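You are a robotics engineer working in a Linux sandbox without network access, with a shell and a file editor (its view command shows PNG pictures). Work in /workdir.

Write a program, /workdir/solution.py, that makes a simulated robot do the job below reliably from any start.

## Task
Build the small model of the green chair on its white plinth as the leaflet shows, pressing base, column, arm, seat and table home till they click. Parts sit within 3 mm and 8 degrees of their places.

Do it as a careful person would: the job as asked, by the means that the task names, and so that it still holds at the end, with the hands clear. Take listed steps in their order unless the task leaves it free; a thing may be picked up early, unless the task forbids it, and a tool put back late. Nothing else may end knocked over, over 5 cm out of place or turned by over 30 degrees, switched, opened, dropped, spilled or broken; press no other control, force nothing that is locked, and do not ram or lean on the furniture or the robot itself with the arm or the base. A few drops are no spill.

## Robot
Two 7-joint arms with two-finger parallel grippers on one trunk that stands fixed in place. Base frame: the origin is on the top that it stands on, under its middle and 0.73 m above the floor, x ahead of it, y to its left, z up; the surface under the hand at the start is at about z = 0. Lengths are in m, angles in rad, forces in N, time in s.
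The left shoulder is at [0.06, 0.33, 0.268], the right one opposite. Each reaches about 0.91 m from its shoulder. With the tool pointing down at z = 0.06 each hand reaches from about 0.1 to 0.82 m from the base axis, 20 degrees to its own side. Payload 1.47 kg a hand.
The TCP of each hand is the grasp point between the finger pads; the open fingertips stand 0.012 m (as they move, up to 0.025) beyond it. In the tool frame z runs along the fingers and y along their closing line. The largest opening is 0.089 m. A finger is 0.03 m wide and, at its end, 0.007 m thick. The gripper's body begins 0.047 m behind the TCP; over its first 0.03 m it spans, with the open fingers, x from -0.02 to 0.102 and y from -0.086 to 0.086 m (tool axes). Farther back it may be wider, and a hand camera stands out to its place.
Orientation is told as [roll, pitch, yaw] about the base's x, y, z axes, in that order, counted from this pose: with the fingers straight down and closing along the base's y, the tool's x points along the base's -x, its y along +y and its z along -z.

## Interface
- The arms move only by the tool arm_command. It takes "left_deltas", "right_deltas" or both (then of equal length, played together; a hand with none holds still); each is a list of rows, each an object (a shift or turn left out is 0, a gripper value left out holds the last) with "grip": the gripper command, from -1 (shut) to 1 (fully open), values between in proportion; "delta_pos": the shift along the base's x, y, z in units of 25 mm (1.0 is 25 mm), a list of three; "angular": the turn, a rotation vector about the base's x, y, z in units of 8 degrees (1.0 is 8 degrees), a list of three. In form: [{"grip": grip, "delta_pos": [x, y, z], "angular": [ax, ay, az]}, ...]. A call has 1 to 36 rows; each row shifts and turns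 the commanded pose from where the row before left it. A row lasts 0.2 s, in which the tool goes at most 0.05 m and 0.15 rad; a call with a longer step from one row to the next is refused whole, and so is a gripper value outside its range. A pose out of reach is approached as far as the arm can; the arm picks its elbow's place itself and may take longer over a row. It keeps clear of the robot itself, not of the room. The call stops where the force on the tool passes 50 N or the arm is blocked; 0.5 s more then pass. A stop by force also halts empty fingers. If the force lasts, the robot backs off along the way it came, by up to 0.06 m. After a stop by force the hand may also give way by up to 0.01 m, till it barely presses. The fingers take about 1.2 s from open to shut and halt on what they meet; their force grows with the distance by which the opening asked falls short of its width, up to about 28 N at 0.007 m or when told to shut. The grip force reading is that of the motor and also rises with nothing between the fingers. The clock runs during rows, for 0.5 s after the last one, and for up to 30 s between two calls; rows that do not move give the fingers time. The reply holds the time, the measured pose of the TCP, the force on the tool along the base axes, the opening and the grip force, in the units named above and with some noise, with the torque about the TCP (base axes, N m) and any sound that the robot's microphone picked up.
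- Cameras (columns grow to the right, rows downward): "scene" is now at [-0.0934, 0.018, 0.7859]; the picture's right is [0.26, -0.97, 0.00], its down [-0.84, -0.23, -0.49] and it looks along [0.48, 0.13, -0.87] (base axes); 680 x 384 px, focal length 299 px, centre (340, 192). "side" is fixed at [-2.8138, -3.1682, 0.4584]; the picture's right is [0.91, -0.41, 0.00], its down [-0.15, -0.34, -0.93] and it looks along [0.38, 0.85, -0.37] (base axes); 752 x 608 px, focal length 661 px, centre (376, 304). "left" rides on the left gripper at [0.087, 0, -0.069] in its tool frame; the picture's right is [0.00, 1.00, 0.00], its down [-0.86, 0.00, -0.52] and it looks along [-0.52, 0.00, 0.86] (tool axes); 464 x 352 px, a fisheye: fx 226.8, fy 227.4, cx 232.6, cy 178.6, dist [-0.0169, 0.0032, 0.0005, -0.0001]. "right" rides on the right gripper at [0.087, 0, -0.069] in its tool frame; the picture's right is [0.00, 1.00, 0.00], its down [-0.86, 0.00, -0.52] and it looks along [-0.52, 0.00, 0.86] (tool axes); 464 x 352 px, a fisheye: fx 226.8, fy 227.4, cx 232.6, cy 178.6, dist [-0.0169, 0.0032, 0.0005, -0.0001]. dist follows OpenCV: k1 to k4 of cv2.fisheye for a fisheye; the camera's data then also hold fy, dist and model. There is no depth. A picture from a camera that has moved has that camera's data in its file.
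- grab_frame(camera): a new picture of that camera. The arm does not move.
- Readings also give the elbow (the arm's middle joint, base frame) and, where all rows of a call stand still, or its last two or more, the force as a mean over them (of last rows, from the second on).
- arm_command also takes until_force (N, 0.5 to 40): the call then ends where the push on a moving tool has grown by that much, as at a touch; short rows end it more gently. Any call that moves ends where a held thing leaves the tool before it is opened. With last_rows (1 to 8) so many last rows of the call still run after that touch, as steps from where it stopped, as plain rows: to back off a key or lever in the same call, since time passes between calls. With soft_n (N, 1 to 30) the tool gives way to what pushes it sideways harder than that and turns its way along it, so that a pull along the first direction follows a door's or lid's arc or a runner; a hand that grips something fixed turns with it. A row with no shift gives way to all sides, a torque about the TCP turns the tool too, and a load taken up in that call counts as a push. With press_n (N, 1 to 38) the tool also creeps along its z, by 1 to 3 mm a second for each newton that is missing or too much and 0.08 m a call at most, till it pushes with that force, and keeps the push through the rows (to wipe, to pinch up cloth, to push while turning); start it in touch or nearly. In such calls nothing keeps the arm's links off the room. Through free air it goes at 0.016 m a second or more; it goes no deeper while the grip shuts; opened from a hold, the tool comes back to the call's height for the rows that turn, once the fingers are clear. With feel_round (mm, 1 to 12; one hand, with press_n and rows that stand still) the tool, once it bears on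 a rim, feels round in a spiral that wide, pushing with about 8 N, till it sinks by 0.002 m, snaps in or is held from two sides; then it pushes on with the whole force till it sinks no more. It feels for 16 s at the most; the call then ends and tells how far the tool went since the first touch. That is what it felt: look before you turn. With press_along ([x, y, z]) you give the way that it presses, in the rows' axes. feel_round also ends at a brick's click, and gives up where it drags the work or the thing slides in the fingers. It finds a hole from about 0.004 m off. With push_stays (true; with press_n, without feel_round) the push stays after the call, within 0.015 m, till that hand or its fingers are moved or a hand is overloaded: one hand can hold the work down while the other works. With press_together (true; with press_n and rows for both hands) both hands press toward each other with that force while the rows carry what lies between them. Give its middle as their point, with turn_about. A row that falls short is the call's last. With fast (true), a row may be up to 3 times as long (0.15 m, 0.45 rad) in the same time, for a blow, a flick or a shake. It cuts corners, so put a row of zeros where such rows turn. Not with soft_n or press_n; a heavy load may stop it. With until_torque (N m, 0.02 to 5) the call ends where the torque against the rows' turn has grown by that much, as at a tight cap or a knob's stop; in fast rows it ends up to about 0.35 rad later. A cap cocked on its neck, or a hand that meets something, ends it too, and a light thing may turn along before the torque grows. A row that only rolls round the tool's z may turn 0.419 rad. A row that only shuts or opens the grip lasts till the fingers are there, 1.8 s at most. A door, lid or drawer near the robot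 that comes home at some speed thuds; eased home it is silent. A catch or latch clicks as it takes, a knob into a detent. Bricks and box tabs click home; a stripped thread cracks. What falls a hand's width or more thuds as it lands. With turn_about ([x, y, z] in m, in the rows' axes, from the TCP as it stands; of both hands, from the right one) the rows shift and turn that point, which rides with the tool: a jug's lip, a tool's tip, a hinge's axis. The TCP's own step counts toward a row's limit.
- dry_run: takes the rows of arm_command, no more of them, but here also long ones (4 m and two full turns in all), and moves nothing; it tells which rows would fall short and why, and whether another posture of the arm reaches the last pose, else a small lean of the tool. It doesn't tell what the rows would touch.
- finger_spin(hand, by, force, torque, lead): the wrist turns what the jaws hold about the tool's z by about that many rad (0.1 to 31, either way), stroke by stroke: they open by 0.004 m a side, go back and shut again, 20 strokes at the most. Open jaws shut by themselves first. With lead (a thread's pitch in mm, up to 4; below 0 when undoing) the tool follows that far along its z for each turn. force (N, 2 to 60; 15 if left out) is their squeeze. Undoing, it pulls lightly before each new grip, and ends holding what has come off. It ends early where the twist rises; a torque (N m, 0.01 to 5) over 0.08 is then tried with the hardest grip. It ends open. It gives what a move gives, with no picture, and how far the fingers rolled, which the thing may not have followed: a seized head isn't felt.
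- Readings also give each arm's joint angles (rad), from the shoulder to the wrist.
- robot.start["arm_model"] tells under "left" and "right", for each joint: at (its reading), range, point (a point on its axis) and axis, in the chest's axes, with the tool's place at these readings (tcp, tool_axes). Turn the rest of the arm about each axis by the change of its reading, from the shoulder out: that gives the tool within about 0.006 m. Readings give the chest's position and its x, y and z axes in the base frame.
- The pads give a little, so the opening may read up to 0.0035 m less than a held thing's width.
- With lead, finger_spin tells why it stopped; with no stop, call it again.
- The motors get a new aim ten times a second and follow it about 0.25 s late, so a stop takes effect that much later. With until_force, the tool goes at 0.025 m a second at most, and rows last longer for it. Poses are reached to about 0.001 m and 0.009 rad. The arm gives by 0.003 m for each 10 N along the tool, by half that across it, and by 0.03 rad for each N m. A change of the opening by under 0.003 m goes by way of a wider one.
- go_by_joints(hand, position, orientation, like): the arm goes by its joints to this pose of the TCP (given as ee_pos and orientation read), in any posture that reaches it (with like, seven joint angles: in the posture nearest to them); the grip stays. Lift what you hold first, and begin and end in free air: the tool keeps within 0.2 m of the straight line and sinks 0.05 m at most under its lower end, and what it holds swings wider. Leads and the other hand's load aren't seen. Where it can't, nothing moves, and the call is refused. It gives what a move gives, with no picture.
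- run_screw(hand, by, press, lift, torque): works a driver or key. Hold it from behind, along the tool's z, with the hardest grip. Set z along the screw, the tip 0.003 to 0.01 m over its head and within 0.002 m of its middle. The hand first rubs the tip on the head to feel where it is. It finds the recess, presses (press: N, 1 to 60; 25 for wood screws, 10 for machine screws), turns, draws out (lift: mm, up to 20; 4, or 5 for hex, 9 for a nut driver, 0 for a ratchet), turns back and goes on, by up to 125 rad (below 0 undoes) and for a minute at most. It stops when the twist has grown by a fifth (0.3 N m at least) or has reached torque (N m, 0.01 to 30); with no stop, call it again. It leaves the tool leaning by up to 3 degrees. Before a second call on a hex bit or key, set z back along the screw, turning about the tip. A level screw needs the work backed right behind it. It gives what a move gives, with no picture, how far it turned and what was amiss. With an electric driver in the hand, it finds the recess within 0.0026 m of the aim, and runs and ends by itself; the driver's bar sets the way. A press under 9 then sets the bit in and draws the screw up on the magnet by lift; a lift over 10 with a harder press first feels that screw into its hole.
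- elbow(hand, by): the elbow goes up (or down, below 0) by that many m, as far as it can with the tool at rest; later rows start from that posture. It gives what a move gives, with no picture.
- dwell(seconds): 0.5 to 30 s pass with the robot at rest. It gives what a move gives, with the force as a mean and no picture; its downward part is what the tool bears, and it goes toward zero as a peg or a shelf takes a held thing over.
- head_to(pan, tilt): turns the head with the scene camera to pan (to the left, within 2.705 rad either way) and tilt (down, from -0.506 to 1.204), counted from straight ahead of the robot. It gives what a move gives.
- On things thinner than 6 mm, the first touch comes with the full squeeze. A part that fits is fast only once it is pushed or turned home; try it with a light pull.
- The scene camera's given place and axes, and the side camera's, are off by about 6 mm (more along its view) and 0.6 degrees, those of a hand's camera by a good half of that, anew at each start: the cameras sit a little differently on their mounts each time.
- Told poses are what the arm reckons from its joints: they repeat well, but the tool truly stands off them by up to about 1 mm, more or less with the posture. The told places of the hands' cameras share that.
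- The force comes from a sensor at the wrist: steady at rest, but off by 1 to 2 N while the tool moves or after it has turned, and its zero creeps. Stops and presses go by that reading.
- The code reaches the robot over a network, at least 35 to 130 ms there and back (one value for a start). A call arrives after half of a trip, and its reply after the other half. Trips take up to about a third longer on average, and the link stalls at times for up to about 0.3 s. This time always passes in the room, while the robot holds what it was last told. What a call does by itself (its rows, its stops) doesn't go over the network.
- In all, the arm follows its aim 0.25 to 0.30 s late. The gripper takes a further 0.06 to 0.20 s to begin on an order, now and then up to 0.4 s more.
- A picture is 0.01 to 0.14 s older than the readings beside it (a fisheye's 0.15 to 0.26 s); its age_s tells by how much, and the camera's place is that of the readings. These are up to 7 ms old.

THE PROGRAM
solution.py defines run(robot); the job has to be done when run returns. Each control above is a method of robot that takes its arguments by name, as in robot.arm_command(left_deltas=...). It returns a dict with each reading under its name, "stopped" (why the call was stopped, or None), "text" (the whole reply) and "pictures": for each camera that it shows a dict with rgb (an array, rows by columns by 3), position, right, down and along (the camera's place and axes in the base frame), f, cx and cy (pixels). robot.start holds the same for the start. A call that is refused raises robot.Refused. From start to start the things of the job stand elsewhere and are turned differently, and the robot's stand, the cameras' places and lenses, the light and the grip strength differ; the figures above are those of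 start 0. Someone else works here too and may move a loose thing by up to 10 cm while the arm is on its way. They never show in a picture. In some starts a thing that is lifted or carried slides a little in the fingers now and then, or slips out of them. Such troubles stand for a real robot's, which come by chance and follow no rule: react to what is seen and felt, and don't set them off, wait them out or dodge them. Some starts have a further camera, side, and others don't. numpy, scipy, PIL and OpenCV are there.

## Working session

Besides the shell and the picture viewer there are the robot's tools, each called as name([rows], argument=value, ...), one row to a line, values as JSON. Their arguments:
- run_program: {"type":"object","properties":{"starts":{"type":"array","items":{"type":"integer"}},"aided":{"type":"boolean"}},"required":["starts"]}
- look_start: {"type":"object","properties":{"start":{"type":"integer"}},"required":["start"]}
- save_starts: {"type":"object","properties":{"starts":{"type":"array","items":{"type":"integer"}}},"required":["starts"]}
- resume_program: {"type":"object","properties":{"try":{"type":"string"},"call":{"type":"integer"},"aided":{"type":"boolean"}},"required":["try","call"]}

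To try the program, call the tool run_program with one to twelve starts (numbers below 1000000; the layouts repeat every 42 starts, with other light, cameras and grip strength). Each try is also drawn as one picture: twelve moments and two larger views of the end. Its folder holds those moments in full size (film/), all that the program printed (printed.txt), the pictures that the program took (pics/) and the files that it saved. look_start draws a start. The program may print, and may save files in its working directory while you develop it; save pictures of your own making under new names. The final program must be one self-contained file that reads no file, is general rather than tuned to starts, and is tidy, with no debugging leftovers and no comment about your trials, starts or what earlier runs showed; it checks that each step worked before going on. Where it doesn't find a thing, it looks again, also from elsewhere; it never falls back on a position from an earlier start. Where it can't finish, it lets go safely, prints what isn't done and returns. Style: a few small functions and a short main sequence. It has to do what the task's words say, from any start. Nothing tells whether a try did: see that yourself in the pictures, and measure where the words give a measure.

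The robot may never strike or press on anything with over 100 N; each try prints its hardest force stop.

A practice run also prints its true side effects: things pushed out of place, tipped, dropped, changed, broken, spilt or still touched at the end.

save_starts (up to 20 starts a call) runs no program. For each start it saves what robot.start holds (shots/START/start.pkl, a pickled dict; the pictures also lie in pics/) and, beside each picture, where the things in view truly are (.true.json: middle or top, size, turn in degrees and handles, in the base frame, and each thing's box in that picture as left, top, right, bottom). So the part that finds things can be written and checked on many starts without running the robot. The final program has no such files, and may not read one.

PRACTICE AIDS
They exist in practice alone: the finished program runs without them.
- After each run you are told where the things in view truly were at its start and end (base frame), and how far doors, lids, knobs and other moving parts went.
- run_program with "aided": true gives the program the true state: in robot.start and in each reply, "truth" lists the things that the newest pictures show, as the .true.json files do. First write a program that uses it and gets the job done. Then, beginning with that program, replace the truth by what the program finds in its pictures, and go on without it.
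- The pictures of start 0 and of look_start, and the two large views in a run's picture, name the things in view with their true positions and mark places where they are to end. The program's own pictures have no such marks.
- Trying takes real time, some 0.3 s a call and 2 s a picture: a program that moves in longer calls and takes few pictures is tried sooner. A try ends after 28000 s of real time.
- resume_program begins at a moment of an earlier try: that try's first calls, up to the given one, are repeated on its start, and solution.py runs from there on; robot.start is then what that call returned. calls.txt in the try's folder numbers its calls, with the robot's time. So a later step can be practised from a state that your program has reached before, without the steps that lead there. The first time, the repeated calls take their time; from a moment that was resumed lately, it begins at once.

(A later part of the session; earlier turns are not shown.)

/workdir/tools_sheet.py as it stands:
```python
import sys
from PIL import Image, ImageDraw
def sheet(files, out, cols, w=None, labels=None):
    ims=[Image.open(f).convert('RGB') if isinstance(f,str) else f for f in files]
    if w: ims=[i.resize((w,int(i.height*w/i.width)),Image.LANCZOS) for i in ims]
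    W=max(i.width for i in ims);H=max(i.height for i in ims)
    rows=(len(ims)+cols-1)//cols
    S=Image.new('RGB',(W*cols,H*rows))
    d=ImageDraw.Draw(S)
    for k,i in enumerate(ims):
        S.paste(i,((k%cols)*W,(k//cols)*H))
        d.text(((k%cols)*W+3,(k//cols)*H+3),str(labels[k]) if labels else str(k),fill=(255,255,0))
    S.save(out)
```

View /workdir/tmp/s.png

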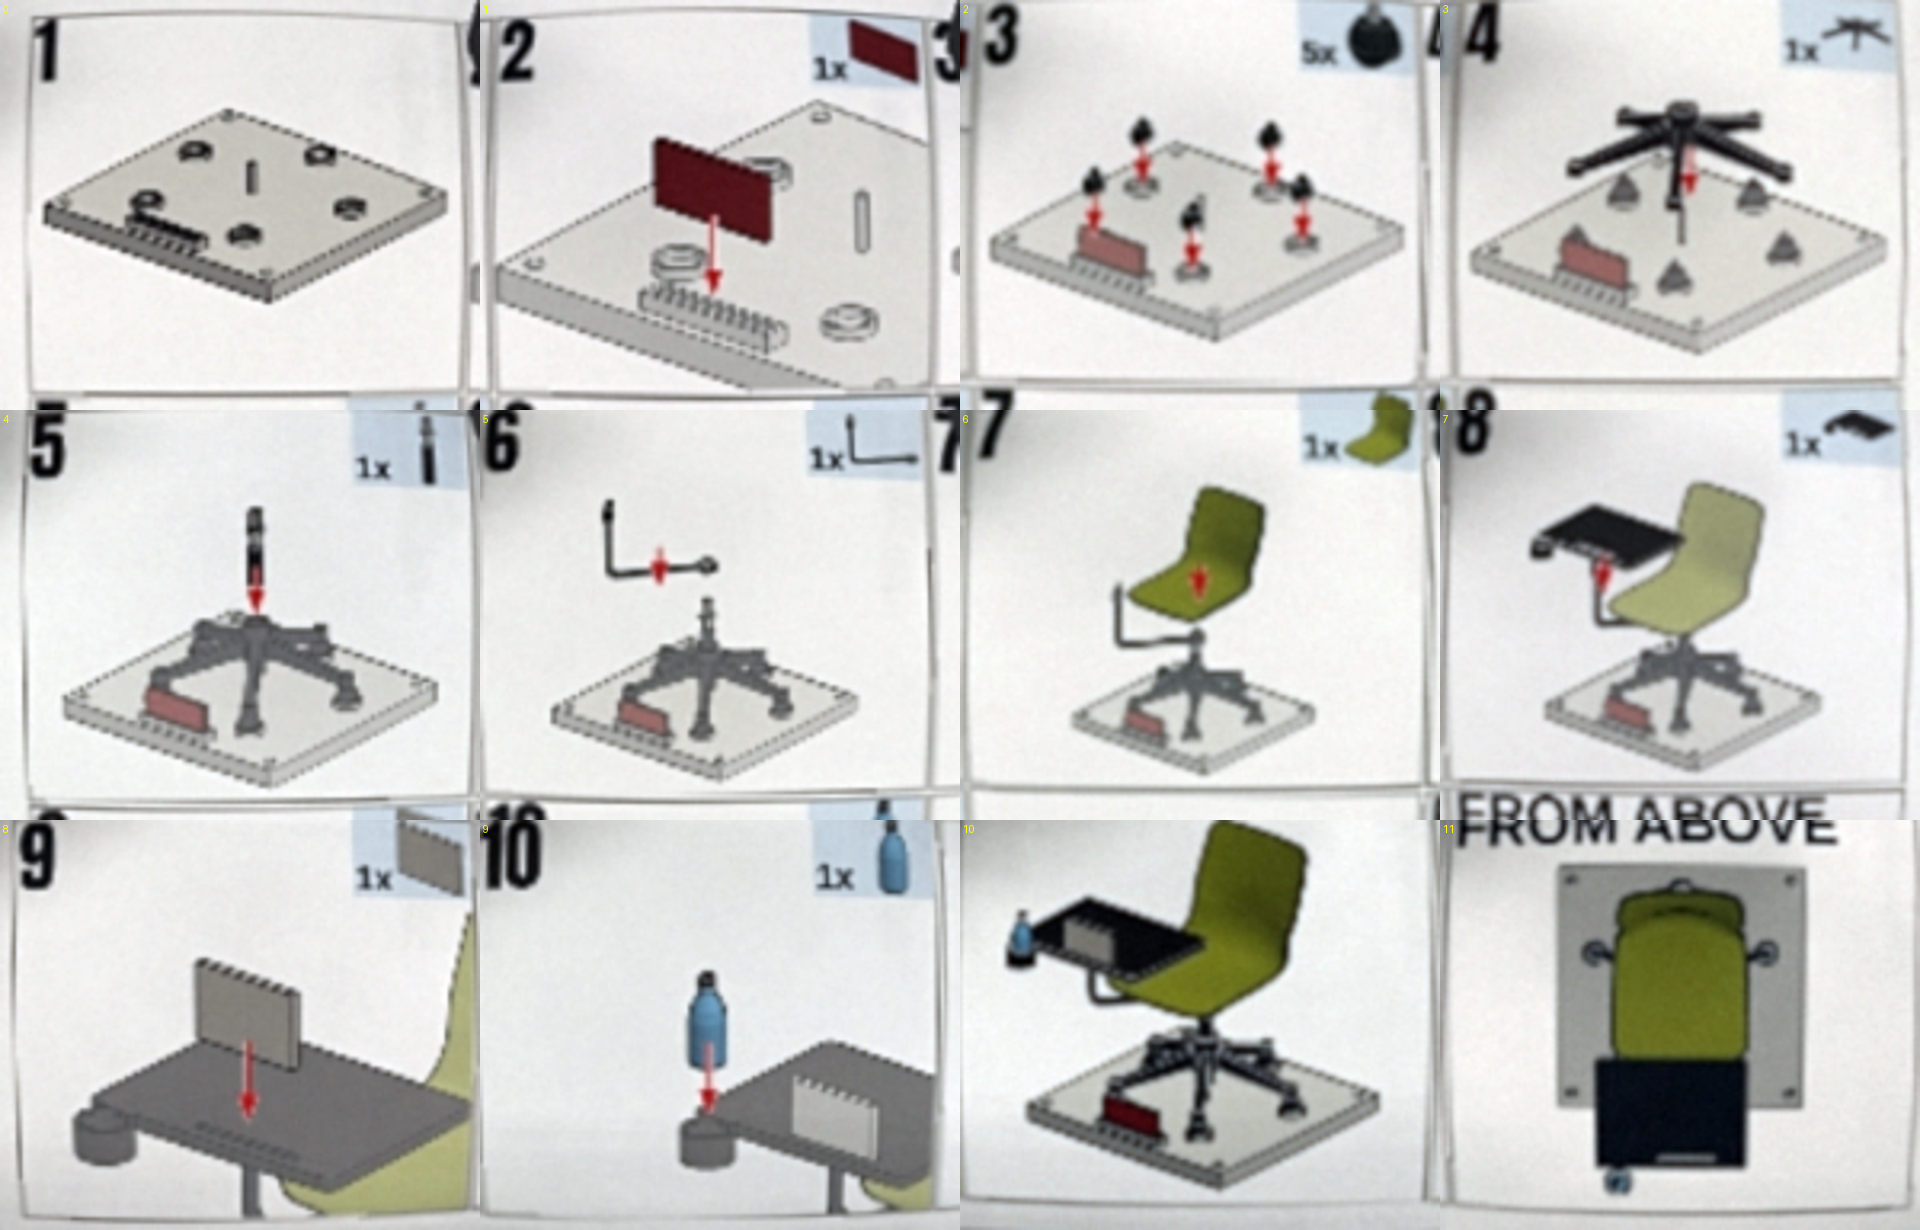

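```bash
cd /workdir; python3 -c "
import cv2,scipy,numpy; print(cv2.__version__,scipy.__version__,numpy.__version__,hasattr(cv2,'SIFT_create'))"; pip list 2>/dev/null
cat > lib0.py <<'E'
import numpy as np, time, pickle
from scipy.spatial.transform import Rotation as Rot
R0=np.diag([-1.,1.,-1.])
SH={'left':np.array([.06,.33]),'right':np.array([.06,-.33])}
CAMP=np.array([0.087,0,-0.069]); CAMA=np.array([-0.5175,0,0.8557])
def rv(v): return Rot.from_rotvec(v).as_matrix()
def rz(a): return rv([0,0,a])
def rpy(r,p,y): return Rot.from_euler('xyz',[r,p,y]).as_matrix()@R0
def split(h,p,R):
    z=R[:,2]; ax=np.cross([0,0,-1.],z); s=np.linalg.norm(ax)
    lean=ax/max(s,1e-9)*np.arctan2(s,-z[2])
    M=rv(-lean)@R@R0
    yaw=np.arctan2(M[1,0],M[0,0])
    phi=np.arctan2(*(np.array(p[:2])-SH[h])[::-1])
    return lean,(yaw-phi)%(2*np.pi)+phi-2*np.pi
class Bot:
    def __init__(s,robot): s.r=robot; s.last=robot.start; s.shots=[]; s.yaw={}
    def pos(s,h): return np.array(s.last[h+'_ee_pos'])
    def rot(s,h): return rpy(*s.last[h+'_orientation'])
    def rows(s,h,p,R=None,grip=None,step=0.04,turn=0.13):
        p0,Ra=s.pos(h),s.rot(h); R=Ra if R is None else R
        d=np.array(p)-p0
        l0,y0=split(h,p0,Ra); l1,y1=split(h,p,R)
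        j7=s.last[h+'_joint angles'][6]*(1 if h=='left' else -1)
        phi=np.arctan2(*(p0[:2]-SH[h])[::-1])
        y0+=2*np.pi*np.round((phi-np.pi+j7-y0)/(2*np.pi))
        if np.linalg.norm(R-Ra)<0.2: y1=y0+(y1-y0+np.pi)%(2*np.pi)-np.pi
        n=max(1,int(np.ceil(max(np.linalg.norm(d)/step,np.hypot(np.linalg.norm(l1-l0),y1-y0)/turn*1.1))))
        rows=[];Rp=Ra
        for k in range(1,n+1):
            Rk=rv(l0+(l1-l0)*k/n)@rz(y0+(y1-y0)*k/n)@R0
            w=Rot.from_matrix(Rk@Rp.T).as_rotvec();Rp=Rk
            row={'delta_pos':list(map(float,d/n/0.025)),'angular':list(map(float,w/np.radians(8)))}
            if grip is not None: row['grip']=grip
            rows.append(row)
        return rows
    def move(s,h,p,R=None,grip=None,step=0.04,turn=0.13,still=2,**kw):
        rows=s.rows(h,p,R,grip,step,turn)+[{'delta_pos':[0,0,0]}]*still
        while rows:
            s.last=s.r.arm_command(**{h+'_deltas':rows[:36]},**kw); rows=rows[36:]
            if s.last['stopped']: print('stopped',s.last['stopped']); break
        return s.last
    def grip(s,h,w):
        s.last=s.r.arm_command(**{h+'_deltas':[{'grip':float(np.clip(w/0.089*2-1,-1,1))}]}); return s.last
    def pic(s,h,tag=''):
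        r=s.r.grab_frame(camera=h)
        s.shots.append(dict(hand=h,tag=tag,pic=r['pictures'][h],truth=r.get('truth'),read={k:v for k,v in s.last.items() if k not in('pictures','truth')}))
        return r
    def look(s,h,c,yaw,pitch,dist,tag=''):
        R=rpy(0,np.radians(pitch),np.radians(yaw))
        p=np.array(c)-R@(CAMA*dist+CAMP)
        s.move(h,p,R)
        print(tag,yaw,pitch,p.round(3),((s.pos(h)-p)*1000).round(1),np.round(np.degrees(Rot.from_matrix(s.rot(h)@R.T).as_rotvec()),2),s.last[h+'_joint angles'])
        return s.pic(h,tag)
    def save(s,name='shots.pkl'): pickle.dump(s.shots,open(name,'wb'))
E
cat lib0.py > solution.py; cat >> solution.py <<'E'
def run(robot):
    b=Bot(robot)
    b.move('left',[0.25,0.36,0.38],rpy(0,0,-1.2))
    h='right'
    P=[0.40,0.104,0.012]
    for yaw,pitch,d in [(0,0,.25),(0,31,.25),(-45,10,.2),(-90,0,.25),(-90,31,.2),(-135,20,.2),(-180,20,.22),(-180,45,.22),(-225,20,.2),(-270,0,.22),(-270,-20,.2),(-270,31,.17)]:
        b.look(h,P,yaw,pitch,d,'plinth')
    S=[0.32,0.104,0.015]
    for yaw,pitch,d in [(-270,31,.14),(-270,-10,.15),(-180,31,.14),(-180,0,.15)]:
        b.look(h,S,yaw,pitch,d,'slot')
    b.move(h,b.pos(h)+[0,0,.1])
    S=[0.439,-0.164,0.02]
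    for yaw,pitch,d in [(-180,31,.2),(-180,0,.18),(-120,0,.18),(-90,-20,.2),(-60,20,.17)]:
        b.look(h,S,yaw,pitch,d,'star')
    S=[0.272,-0.19,0.03]
    for yaw,pitch,d in [(-60,20,.2),(-90,-20,.2),(-120,0,.18),(-180,0,.18),(-180,31,.18),(-180,55,.18)]:
        b.look(h,S,yaw,pitch,d,'table')
    S=[0.25,-0.086,0.03]
    for yaw,pitch,d in [(-180,60,.17),(-180,31,.16),(-180,-10,.17),(-90,0,.17),(0,0,.17)]:
        b.look(h,S,yaw,pitch,d,'sign')
    b.move(h,b.pos(h)+[0,0,.08])
    S=[0.128,0.104,0.03]
    for yaw,pitch,d in [(-90,10,.22),(-180,31,.22),(-180,-10,.25),(-270,10,.22)]:
        b.look(h,S,yaw,pitch,d,'arm')
    S=[0.24,0.16,0.02]
    for yaw,pitch,d in [(-270,10,.19),(-180,31,.18),(-180,-10,.2),(-120,0,.19)]:
        b.look(h,S,yaw,pitch,d,'bottle')
    b.move(h,[0.3,-0.2,0.3],rpy(0,0,-2))
    h='left'
    S=[0.41,0.37,0.05]
    for yaw,pitch,d in [(-30,0,.25),(-30,31,.25),(-180,31,.25),(-200,0,.28),(-270,0,.28),(-270,31,.25)]:
        b.look(h,S,yaw,pitch,d,'seat')
    for yaw,pitch,d in [(-270,10,.27),(-360,10,.25),(-180,20,.25),(-90,31,.25)]:
        b.look(h,P,yaw,pitch,d,'plinth')
    b.save()
E
```

```text
4.12.0 1.16.1 2.3.5 True
```

run_program(starts=[0], aided=true)

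```text
start 0: the program ran to its end; ended at 149 s after 104 calls; force stops 1, the hardest at 50 N; side effects: none; picture: runs/006_start0/film.png
truly, at the start (base frame, m): model castor middle [0.177, 0.325, 0.011], turned -102.0 degrees; model castor middle [0.279, 0.225, 0.011], turned 33.0 degrees; model castor middle [0.163, -0.056, 0.011], turned -21.0 degrees; model castor middle [0.239, 0.105, 0.024], turned 111.0 degrees; model castor middle [0.157, 0.253, 0.011], turned -165.0 degrees; model tablet middle [0.276, -0.086, 0.03], turned -90.0 degrees; model bottle middle [0.224, 0.179, 0.035], turned -9.0 degrees; model sign middle [0.228, -0.086, 0.027], turned -90.0 degrees; model star base middle [0.439, -0.164, 0.022], turned -93.0 degrees; model column middle [0.34, 0.443, 0.051], turned -91.0 degrees; model swing arm middle [0.128, 0.104, 0.043], turned -117.0 degrees; model seat middle [0.445, 0.361, 0.077], turned -91.0 degrees; model table middle [0.272, -0.216, 0.027], turned -90.0 degrees; leaflet middle [0.635, 0.104, 0.133], turned -90.0 degrees; model parts board middle [0.377, 0.372, 0.014], turned -91.0 degrees; castor strip middle [0.239, 0.104, 0.007], turned -90.0 degrees
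truly, at the end (base frame, m): model castor middle [0.177, 0.325, 0.011], turned -102.0 degrees; model castor middle [0.279, 0.225, 0.011], turned 33.0 degrees; model castor middle [0.163, -0.056, 0.011], turned -21.0 degrees; model castor middle [0.239, 0.105, 0.024], turned 111.0 degrees; model castor middle [0.157, 0.253, 0.011], turned -165.0 degrees; model tablet middle [0.276, -0.086, 0.03], turned -90.0 degrees; model bottle middle [0.224, 0.179, 0.035], turned -9.0 degrees; model sign middle [0.228, -0.086, 0.027], turned -90.0 degrees; model star base middle [0.439, -0.164, 0.022], turned -93.0 degrees; model column middle [0.34, 0.443, 0.051], turned -91.0 degrees; model swing arm middle [0.128, 0.104, 0.043], turned -117.0 degrees; model seat middle [0.445, 0.361, 0.077], turned -91.0 degrees; model table middle [0.272, -0.216, 0.027], turned -90.0 degrees; castor strip middle [0.239, 0.104, 0.007], turned -90.0 degrees; leaflet middle [0.635, 0.104, 0.133], turned -90.0 degrees; board marker middle [0.342, -0.339, 0.071], turned -90.0 degrees
89, -1.278, 2.653, -1.23, 1.539, 0.262]
sign 0 0 [ 0.249 -0.086  0.106] [-0.4  0.   0.1] [-0.   -0.11 -0.29] [2.356, -1.566, -1.265, 2.644, -1.3, 1.71, -1.257]
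arm -90 10 [0.128 0.11  0.152] [-0.6  0.1 -0.4] [0.03 0.11 0.24] [3.004, -1.038, -1.382, 2.323, -1.159, 1.197, 0.634]
arm -180 31 [0.09  0.104 0.146] [-0.1 -0.7 -0.1] [-0.05  0.35 -0.05] [2.15, 0.072, -0.421, 2.262, -0.606, 1.002, 2.112]
arm -180 -10 [0.195 0.104 0.165] [ 0.8  0.7 -0.5] [ 0.11 -0.32 -0.04] [1.96, 0.098, -0.777, 2.138, 0.267, 1.012, 1.033]
arm -270 10 [0.128 0.098 0.152] [-0.3 -1.3 -0. ] [ 0.43 -0.   -0.1 ] [2.203, 0.129, -0.799, 2.133, 0.073, 1.084, 2.932]
bottle -270 10 [0.24  0.165 0.114] [1.1 0.2 0.8] [-0.31 -0.    0.01] [1.847, 0.553, -0.719, 1.756, 0.314, 1.147, 2.59]
bottle -180 31 [0.201 0.16  0.096] [12.6  0.9  4.8] [  9.41   9.08 -26.69] [2.051, 0.405, -0.703, 2.063, -0.164, 0.761, 2.011]
bottle -180 -10 [0.274 0.16  0.118] [0.3 0.9 0.4] [ 0.28  0.08 -0.26] [1.459, 0.424, -0.407, 1.836, 0.379, 1.028, 0.866]
bottle -120 0 [0.246 0.17  0.114] [-0.8 -0.3 -0.6] [ 0.1  -0.39 -0.04] [1.494, 0.354, -0.298, 1.95, 0.127, 0.853, 0.082]
seat -30 0 [0.373 0.391 0.195] [ 0.3 -0.1 -0.1] [0.11 0.2  0.03] [-0.7, -0.541, 0.469, 2.587, 0.267, 1.065, 2.196]
seat -30 31 [0.443 0.351 0.196] [-0.2  0.2  0.4] [-0.06 -0.1  -0.08] [-0.717, 0.209, 0.86, 1.953, -0.335, 1.576, 2.878]
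seat -180 31 [0.372 0.37  0.196] [-0.9  0.   0.1] [-0.1  -0.23  0.03] [-0.129, -0.972, -0.042, 3.075, 0.106, 0.503, -0.241]
seat -200 0 [0.464 0.35  0.221] [ 0.2 -0.1  0.4] [ 0.22  0.1  -0.2 ] [-0.058, -0.204, 0.009, 2.279, -0.003, 1.066, -0.4]
seat -270 0 [0.41  0.312 0.221] [-0.6 -0.5  0.4] [0.   0.   0.24] [0.14, -0.4, -0.079, 2.452, -0.035, 1.087, -1.484]
stopped stopped in row 5 (left hand): the force on the tool passed its limit at 50 N (the readings are from after the stop); the commanded pose is now the measured one
seat -270 31 [0.41  0.408 0.196] [  0.  -43.5  10.5] [13.47 -0.02 -1.06] [0.122, -0.337, -0.368, 2.433, 0.199, 1.107, -1.906]
plinth -270 10 [0.4   0.08  0.181] [0.3 0.4 0.2] [ 0.09 -0.11  0.32] [0.403, -0.166, 0.166, 2.389, 0.232, 0.834, -1.148]
plinth -360 10 [0.383 0.104 0.162] [0.3 0.7 0.8] [0.11 0.03 0.27] [0.471, -0.056, 0.089, 2.278, 0.108, 1.07, -2.637]
plinth -180 20 [0.39  0.104 0.163] [-0.8  1.   0.2] [ 0.22  0.18 -0.13] [0.108, -0.365, 0.579, 2.658, -0.04, 0.522, 0.714]
plinth -90 31 [0.4   0.066 0.158] [-0.1 -0.4  0.2] [ 0.28 -0.24  0.07] [0.084, 0.386, 0.866, 1.904, -0.586, 1.504, 2.751]
```

```bash
cd /workdir; ls runs/006_start0; head -32 runs/006_start0/printed.txt | cut -c1-150; python3 -c "
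from tools_sheet import *
import pickle
S=pickle.load(open('runs/006_start0/shots.pkl','rb'))
print(len(S)); print(S[0]['truth'])
for k in range(0,len(S),12):
    sheet([Image.fromarray(s['pic']['rgb']) for s in S[k:k+12]],f'tmp/s{k//12}.png',4,labels=range(k,k+12))
" | cut -c1-600
```

```text
calls.txt
film
film.png
pics
printed.txt
shots.pkl
solution.py
plinth 0 0 [0.358 0.104 0.157] [-0.4  0.3 -0.2] [0. 0. 0.] [0.691, 0.271, 0.302, 1.925, -0.098, 0.96, -2.103]
plinth 0 31 [0.438 0.104 0.158] [ 0.3 -0.4  0.4] [0.1  0.23 0.11] [0.522, 0.826, 0.321, 1.089, 0.143, 1.649, -2.37]
plinth -45 10 [0.401 0.103 0.115] [-0.7 -0.2 -0.2] [-0.06  0.1  -0.19] [0.675, 0.393, 0.188, 1.881, 0.134, 0.866, -1.59]
plinth -90 0 [0.4   0.146 0.157] [-0.3 -0.6 -0.8] [-0.17  0.23  0.22] [0.956, 0.45, -0.007, 1.648, 0.003, 1.049, -0.627]
plinth -90 31 [0.4   0.066 0.108] [ 0.7 -0.   1. ] [-0.06 -0.05 -0.21] [0.562, 0.197, 0.246, 2.293, 0.92, 0.403, -1.587]
plinth -135 20 [0.386 0.09  0.114] [ 0.5 -0.1 -0.5] [-0.16 -0.15 -0.18] [1.121, 0.199, -0.202, 2.295, -0.045, 0.305, 0.187]
plinth -180 20 [0.384 0.104 0.133] [-0.7  0.3  0.5] [0.22 0.   0.04] [1.457, 0.269, -0.466, 2.098, -0.295, 0.634, 1.241]
plinth -180 45 [0.335 0.104 0.115] [ 0.   0.1 -0.7] [ 0.12 -0.09 -0.08] [1.836, 0.29, -0.641, 2.25, -1.059, 0.66, 2.11]
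plinth -225 20 [0.386 0.118 0.114] [-0.4 -0.3  0.2] [-0.12 -0.04  0.37] [1.457, 0.517, -0.464, 1.763, -0.138, 1.004, 1.897]
plinth -270 0 [0.4   0.077 0.131] [0.9 0.6 0.8] [ 0.23  0.23 -0.1 ] [1.342, 0.349, -0.513, 1.93, 0.22, 0.916, 2.293]
plinth -270 -20 [0.4   0.054 0.102] [-0.6  0.3 -0. ] [-0.12 -0.22  0.11] [1.178, 0.218, -0.384, 2.253, 0.674, 0.522, 1.819]
plinth -270 31 [0.4   0.143 0.078] [ 0.8 -0.5  0.4] [ 0.23  0.1  -0.16] [1.3, 1.052, -0.501, 0.96, 0.124, 1.648, 2.491]
slot -270 31 [0.32  0.143 0.051] [-0.2  0.5 -0.2] [-0.23  0.   -0.1 ] [1.471, 0.929, -0.483, 1.269, 0.131, 1.504, 2.601]
slot -270 -10 [0.32  0.103 0.075] [-0.7  0.4  0.4] [ 0.2  -0.11 -0.01] [1.442, 0.293, -0.429, 2.227, 0.422, 0.531, 2.255]
slot -180 31 [0.281 0.104 0.051] [ 1.  -0.5  0.3] [ 0.1  -0.11 -0.15] [1.906, 0.389, -0.686, 2.306, -0.67, 0.452, 1.878]
slot -180 0 [0.311 0.104 0.074] [-0.5 -0.7  0.1] [0.   0.   0.09] [1.318, 0.332, -0.279, 2.108, 0.138, 0.717, 0.948]
star -180 31 [ 0.401 -0.164  0.116] [ 0.1  0.3 -0. ] [-0.1   0.    0.03] [0.855, -0.295, -0.44, 2.798, -1.292, 0.34, 1.588]
star -180 0 [ 0.445 -0.164  0.105] [ 0.1  0.  -0.1] [-0.23 -0.11  0.09] [1.203, 0.038, -0.794, 2.4, 0.035, 0.716, 0.38]
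star -120 0 [ 0.442 -0.159  0.105] [-0.2  0.3 -0.5] [ 0.11  0.2  -0.09] [1.134, 0.035, -0.714, 2.402, 0.038, 0.716, -0.653]
star -90 -20 [ 0.439 -0.114  0.11 ] [-0.6 -0.1  0.7] [ 0.12 -0.11  0.03] [1.304, 0.255, -0.686, 2.145, -0.145, 1.005, -0.862]
star -60 20 [ 0.452 -0.186  0.092] [ 1.   1.  -0.3] [-0.31 -0.05  0.05] [0.848, 0.161, -0.642, 2.306, 0.55, 0.899, -2.278]
table -60 20 [ 0.282 -0.207  0.132] [-0.2 -0.9 -0.6] [0.14 0.21 0.05] [0.719, -0.644, -0.508, 2.875, 0.059, 0.929, -1.819]
table -90 -20 [ 0.272 -0.14   0.12 ] [-0.1  0.2  0.2] [-0.23 -0.16  0.16] [0.688, -0.251, 0.204, 2.613, -0.202, 1.056, -0.571]
table -120 0 [ 0.275 -0.185  0.115] [-0.1 -0.4  0.1] [-0.04  0.16 -0.21] [0.581, -0.585, 0.014, 2.915, 0.012, 0.815, -0.459]
table -180 0 [ 0.278 -0.19   0.115] [-1.3  1.4  0.2] [ 0.   -0.11  0.21] [0.374, -0.606, 0.23, 2.916, 0.176, 0.824, 0.442]
table -180 31 [ 0.233 -0.19   0.106] [8.4 0.6 2.5] [ 0.21  6.02 -0.1 ] [1.97, -1.984, -1.108, 3.163, -1.569, 2.11, 1.778]
table -180 55 [ 0.206 -0.19   0.084] [35.7  1.4 24.9] [-0.3  29.22 -0.29] [1.997, -1.962, -1.103, 3.161, -1.569, 2.114, 1.801]
sign -180 60 [ 0.184 -0.086  0.069] [0.1 0.4 0.1] [ 0.09  0.01 -0.06] [3.032, 0.014, -1.223, 2.843, -1.182, 1.126, 2.824]
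sign -180 31 [ 0.211 -0.086  0.086] [-0.3 -0.2  0.2] [ 0.2  -0.23  0.32] [2.374, -0.841, -1.086, 2.911, -1.408, 1.299, 2.33]
sign -180 -10 [ 0.264 -0.086  0.105] [-0.1 -0.7 -0. ] [-0.28  0.37  0.14] [2.243, -1.185, -1.36, 2.546, -0.997, 1.361, 1.607]
sign -90 0 [ 0.25  -0.085  0.106] [ 0.   0.1 -0.2] [ 0.34 -0.11 -0.01] [2.297, -1.389, -1.278, 2.653, -1.23, 1.539, 0.262]
sign 0 0 [ 0.249 -0.086  0.106] [-0.4  0.   0.1] [-0.   -0.11 -0.29] [2.356, -1.566, -1.265, 2.644, -1.3, 1.71, -1.257]
50
[{'name': 'model castor', 'centre': [0.177, 0.325, 0.011], 'size': [0.016, 0.016, 0.022], 'yaw': -102.0, 'tilt': 0, 'foot_top_z': [0.0, 0.022]}, {'name': 'model castor', 'centre': [0.279, 0.225, 0.011], 'size': [0.016, 0.016, 0.022], 'yaw': 33.0, 'tilt': 0, 'foot_top_z': [0.0, 0.022]}, {'name': 'model castor', 'centre': [0.163, -0.056, 0.011], 'size': [0.016, 0.016, 0.022], 'yaw': -21.0, 'tilt': 0, 'foot_top_z': [0.0, 0.022]}, {'name': 'model castor', 'centre': [0.239, 0.105, 0.024], 'size': [0.016, 0.016, 0.022], 'yaw': 111.0, 'tilt': 4, 'foot_top_z': [0.012, 0.035]}, {'name': 'model castor',
```

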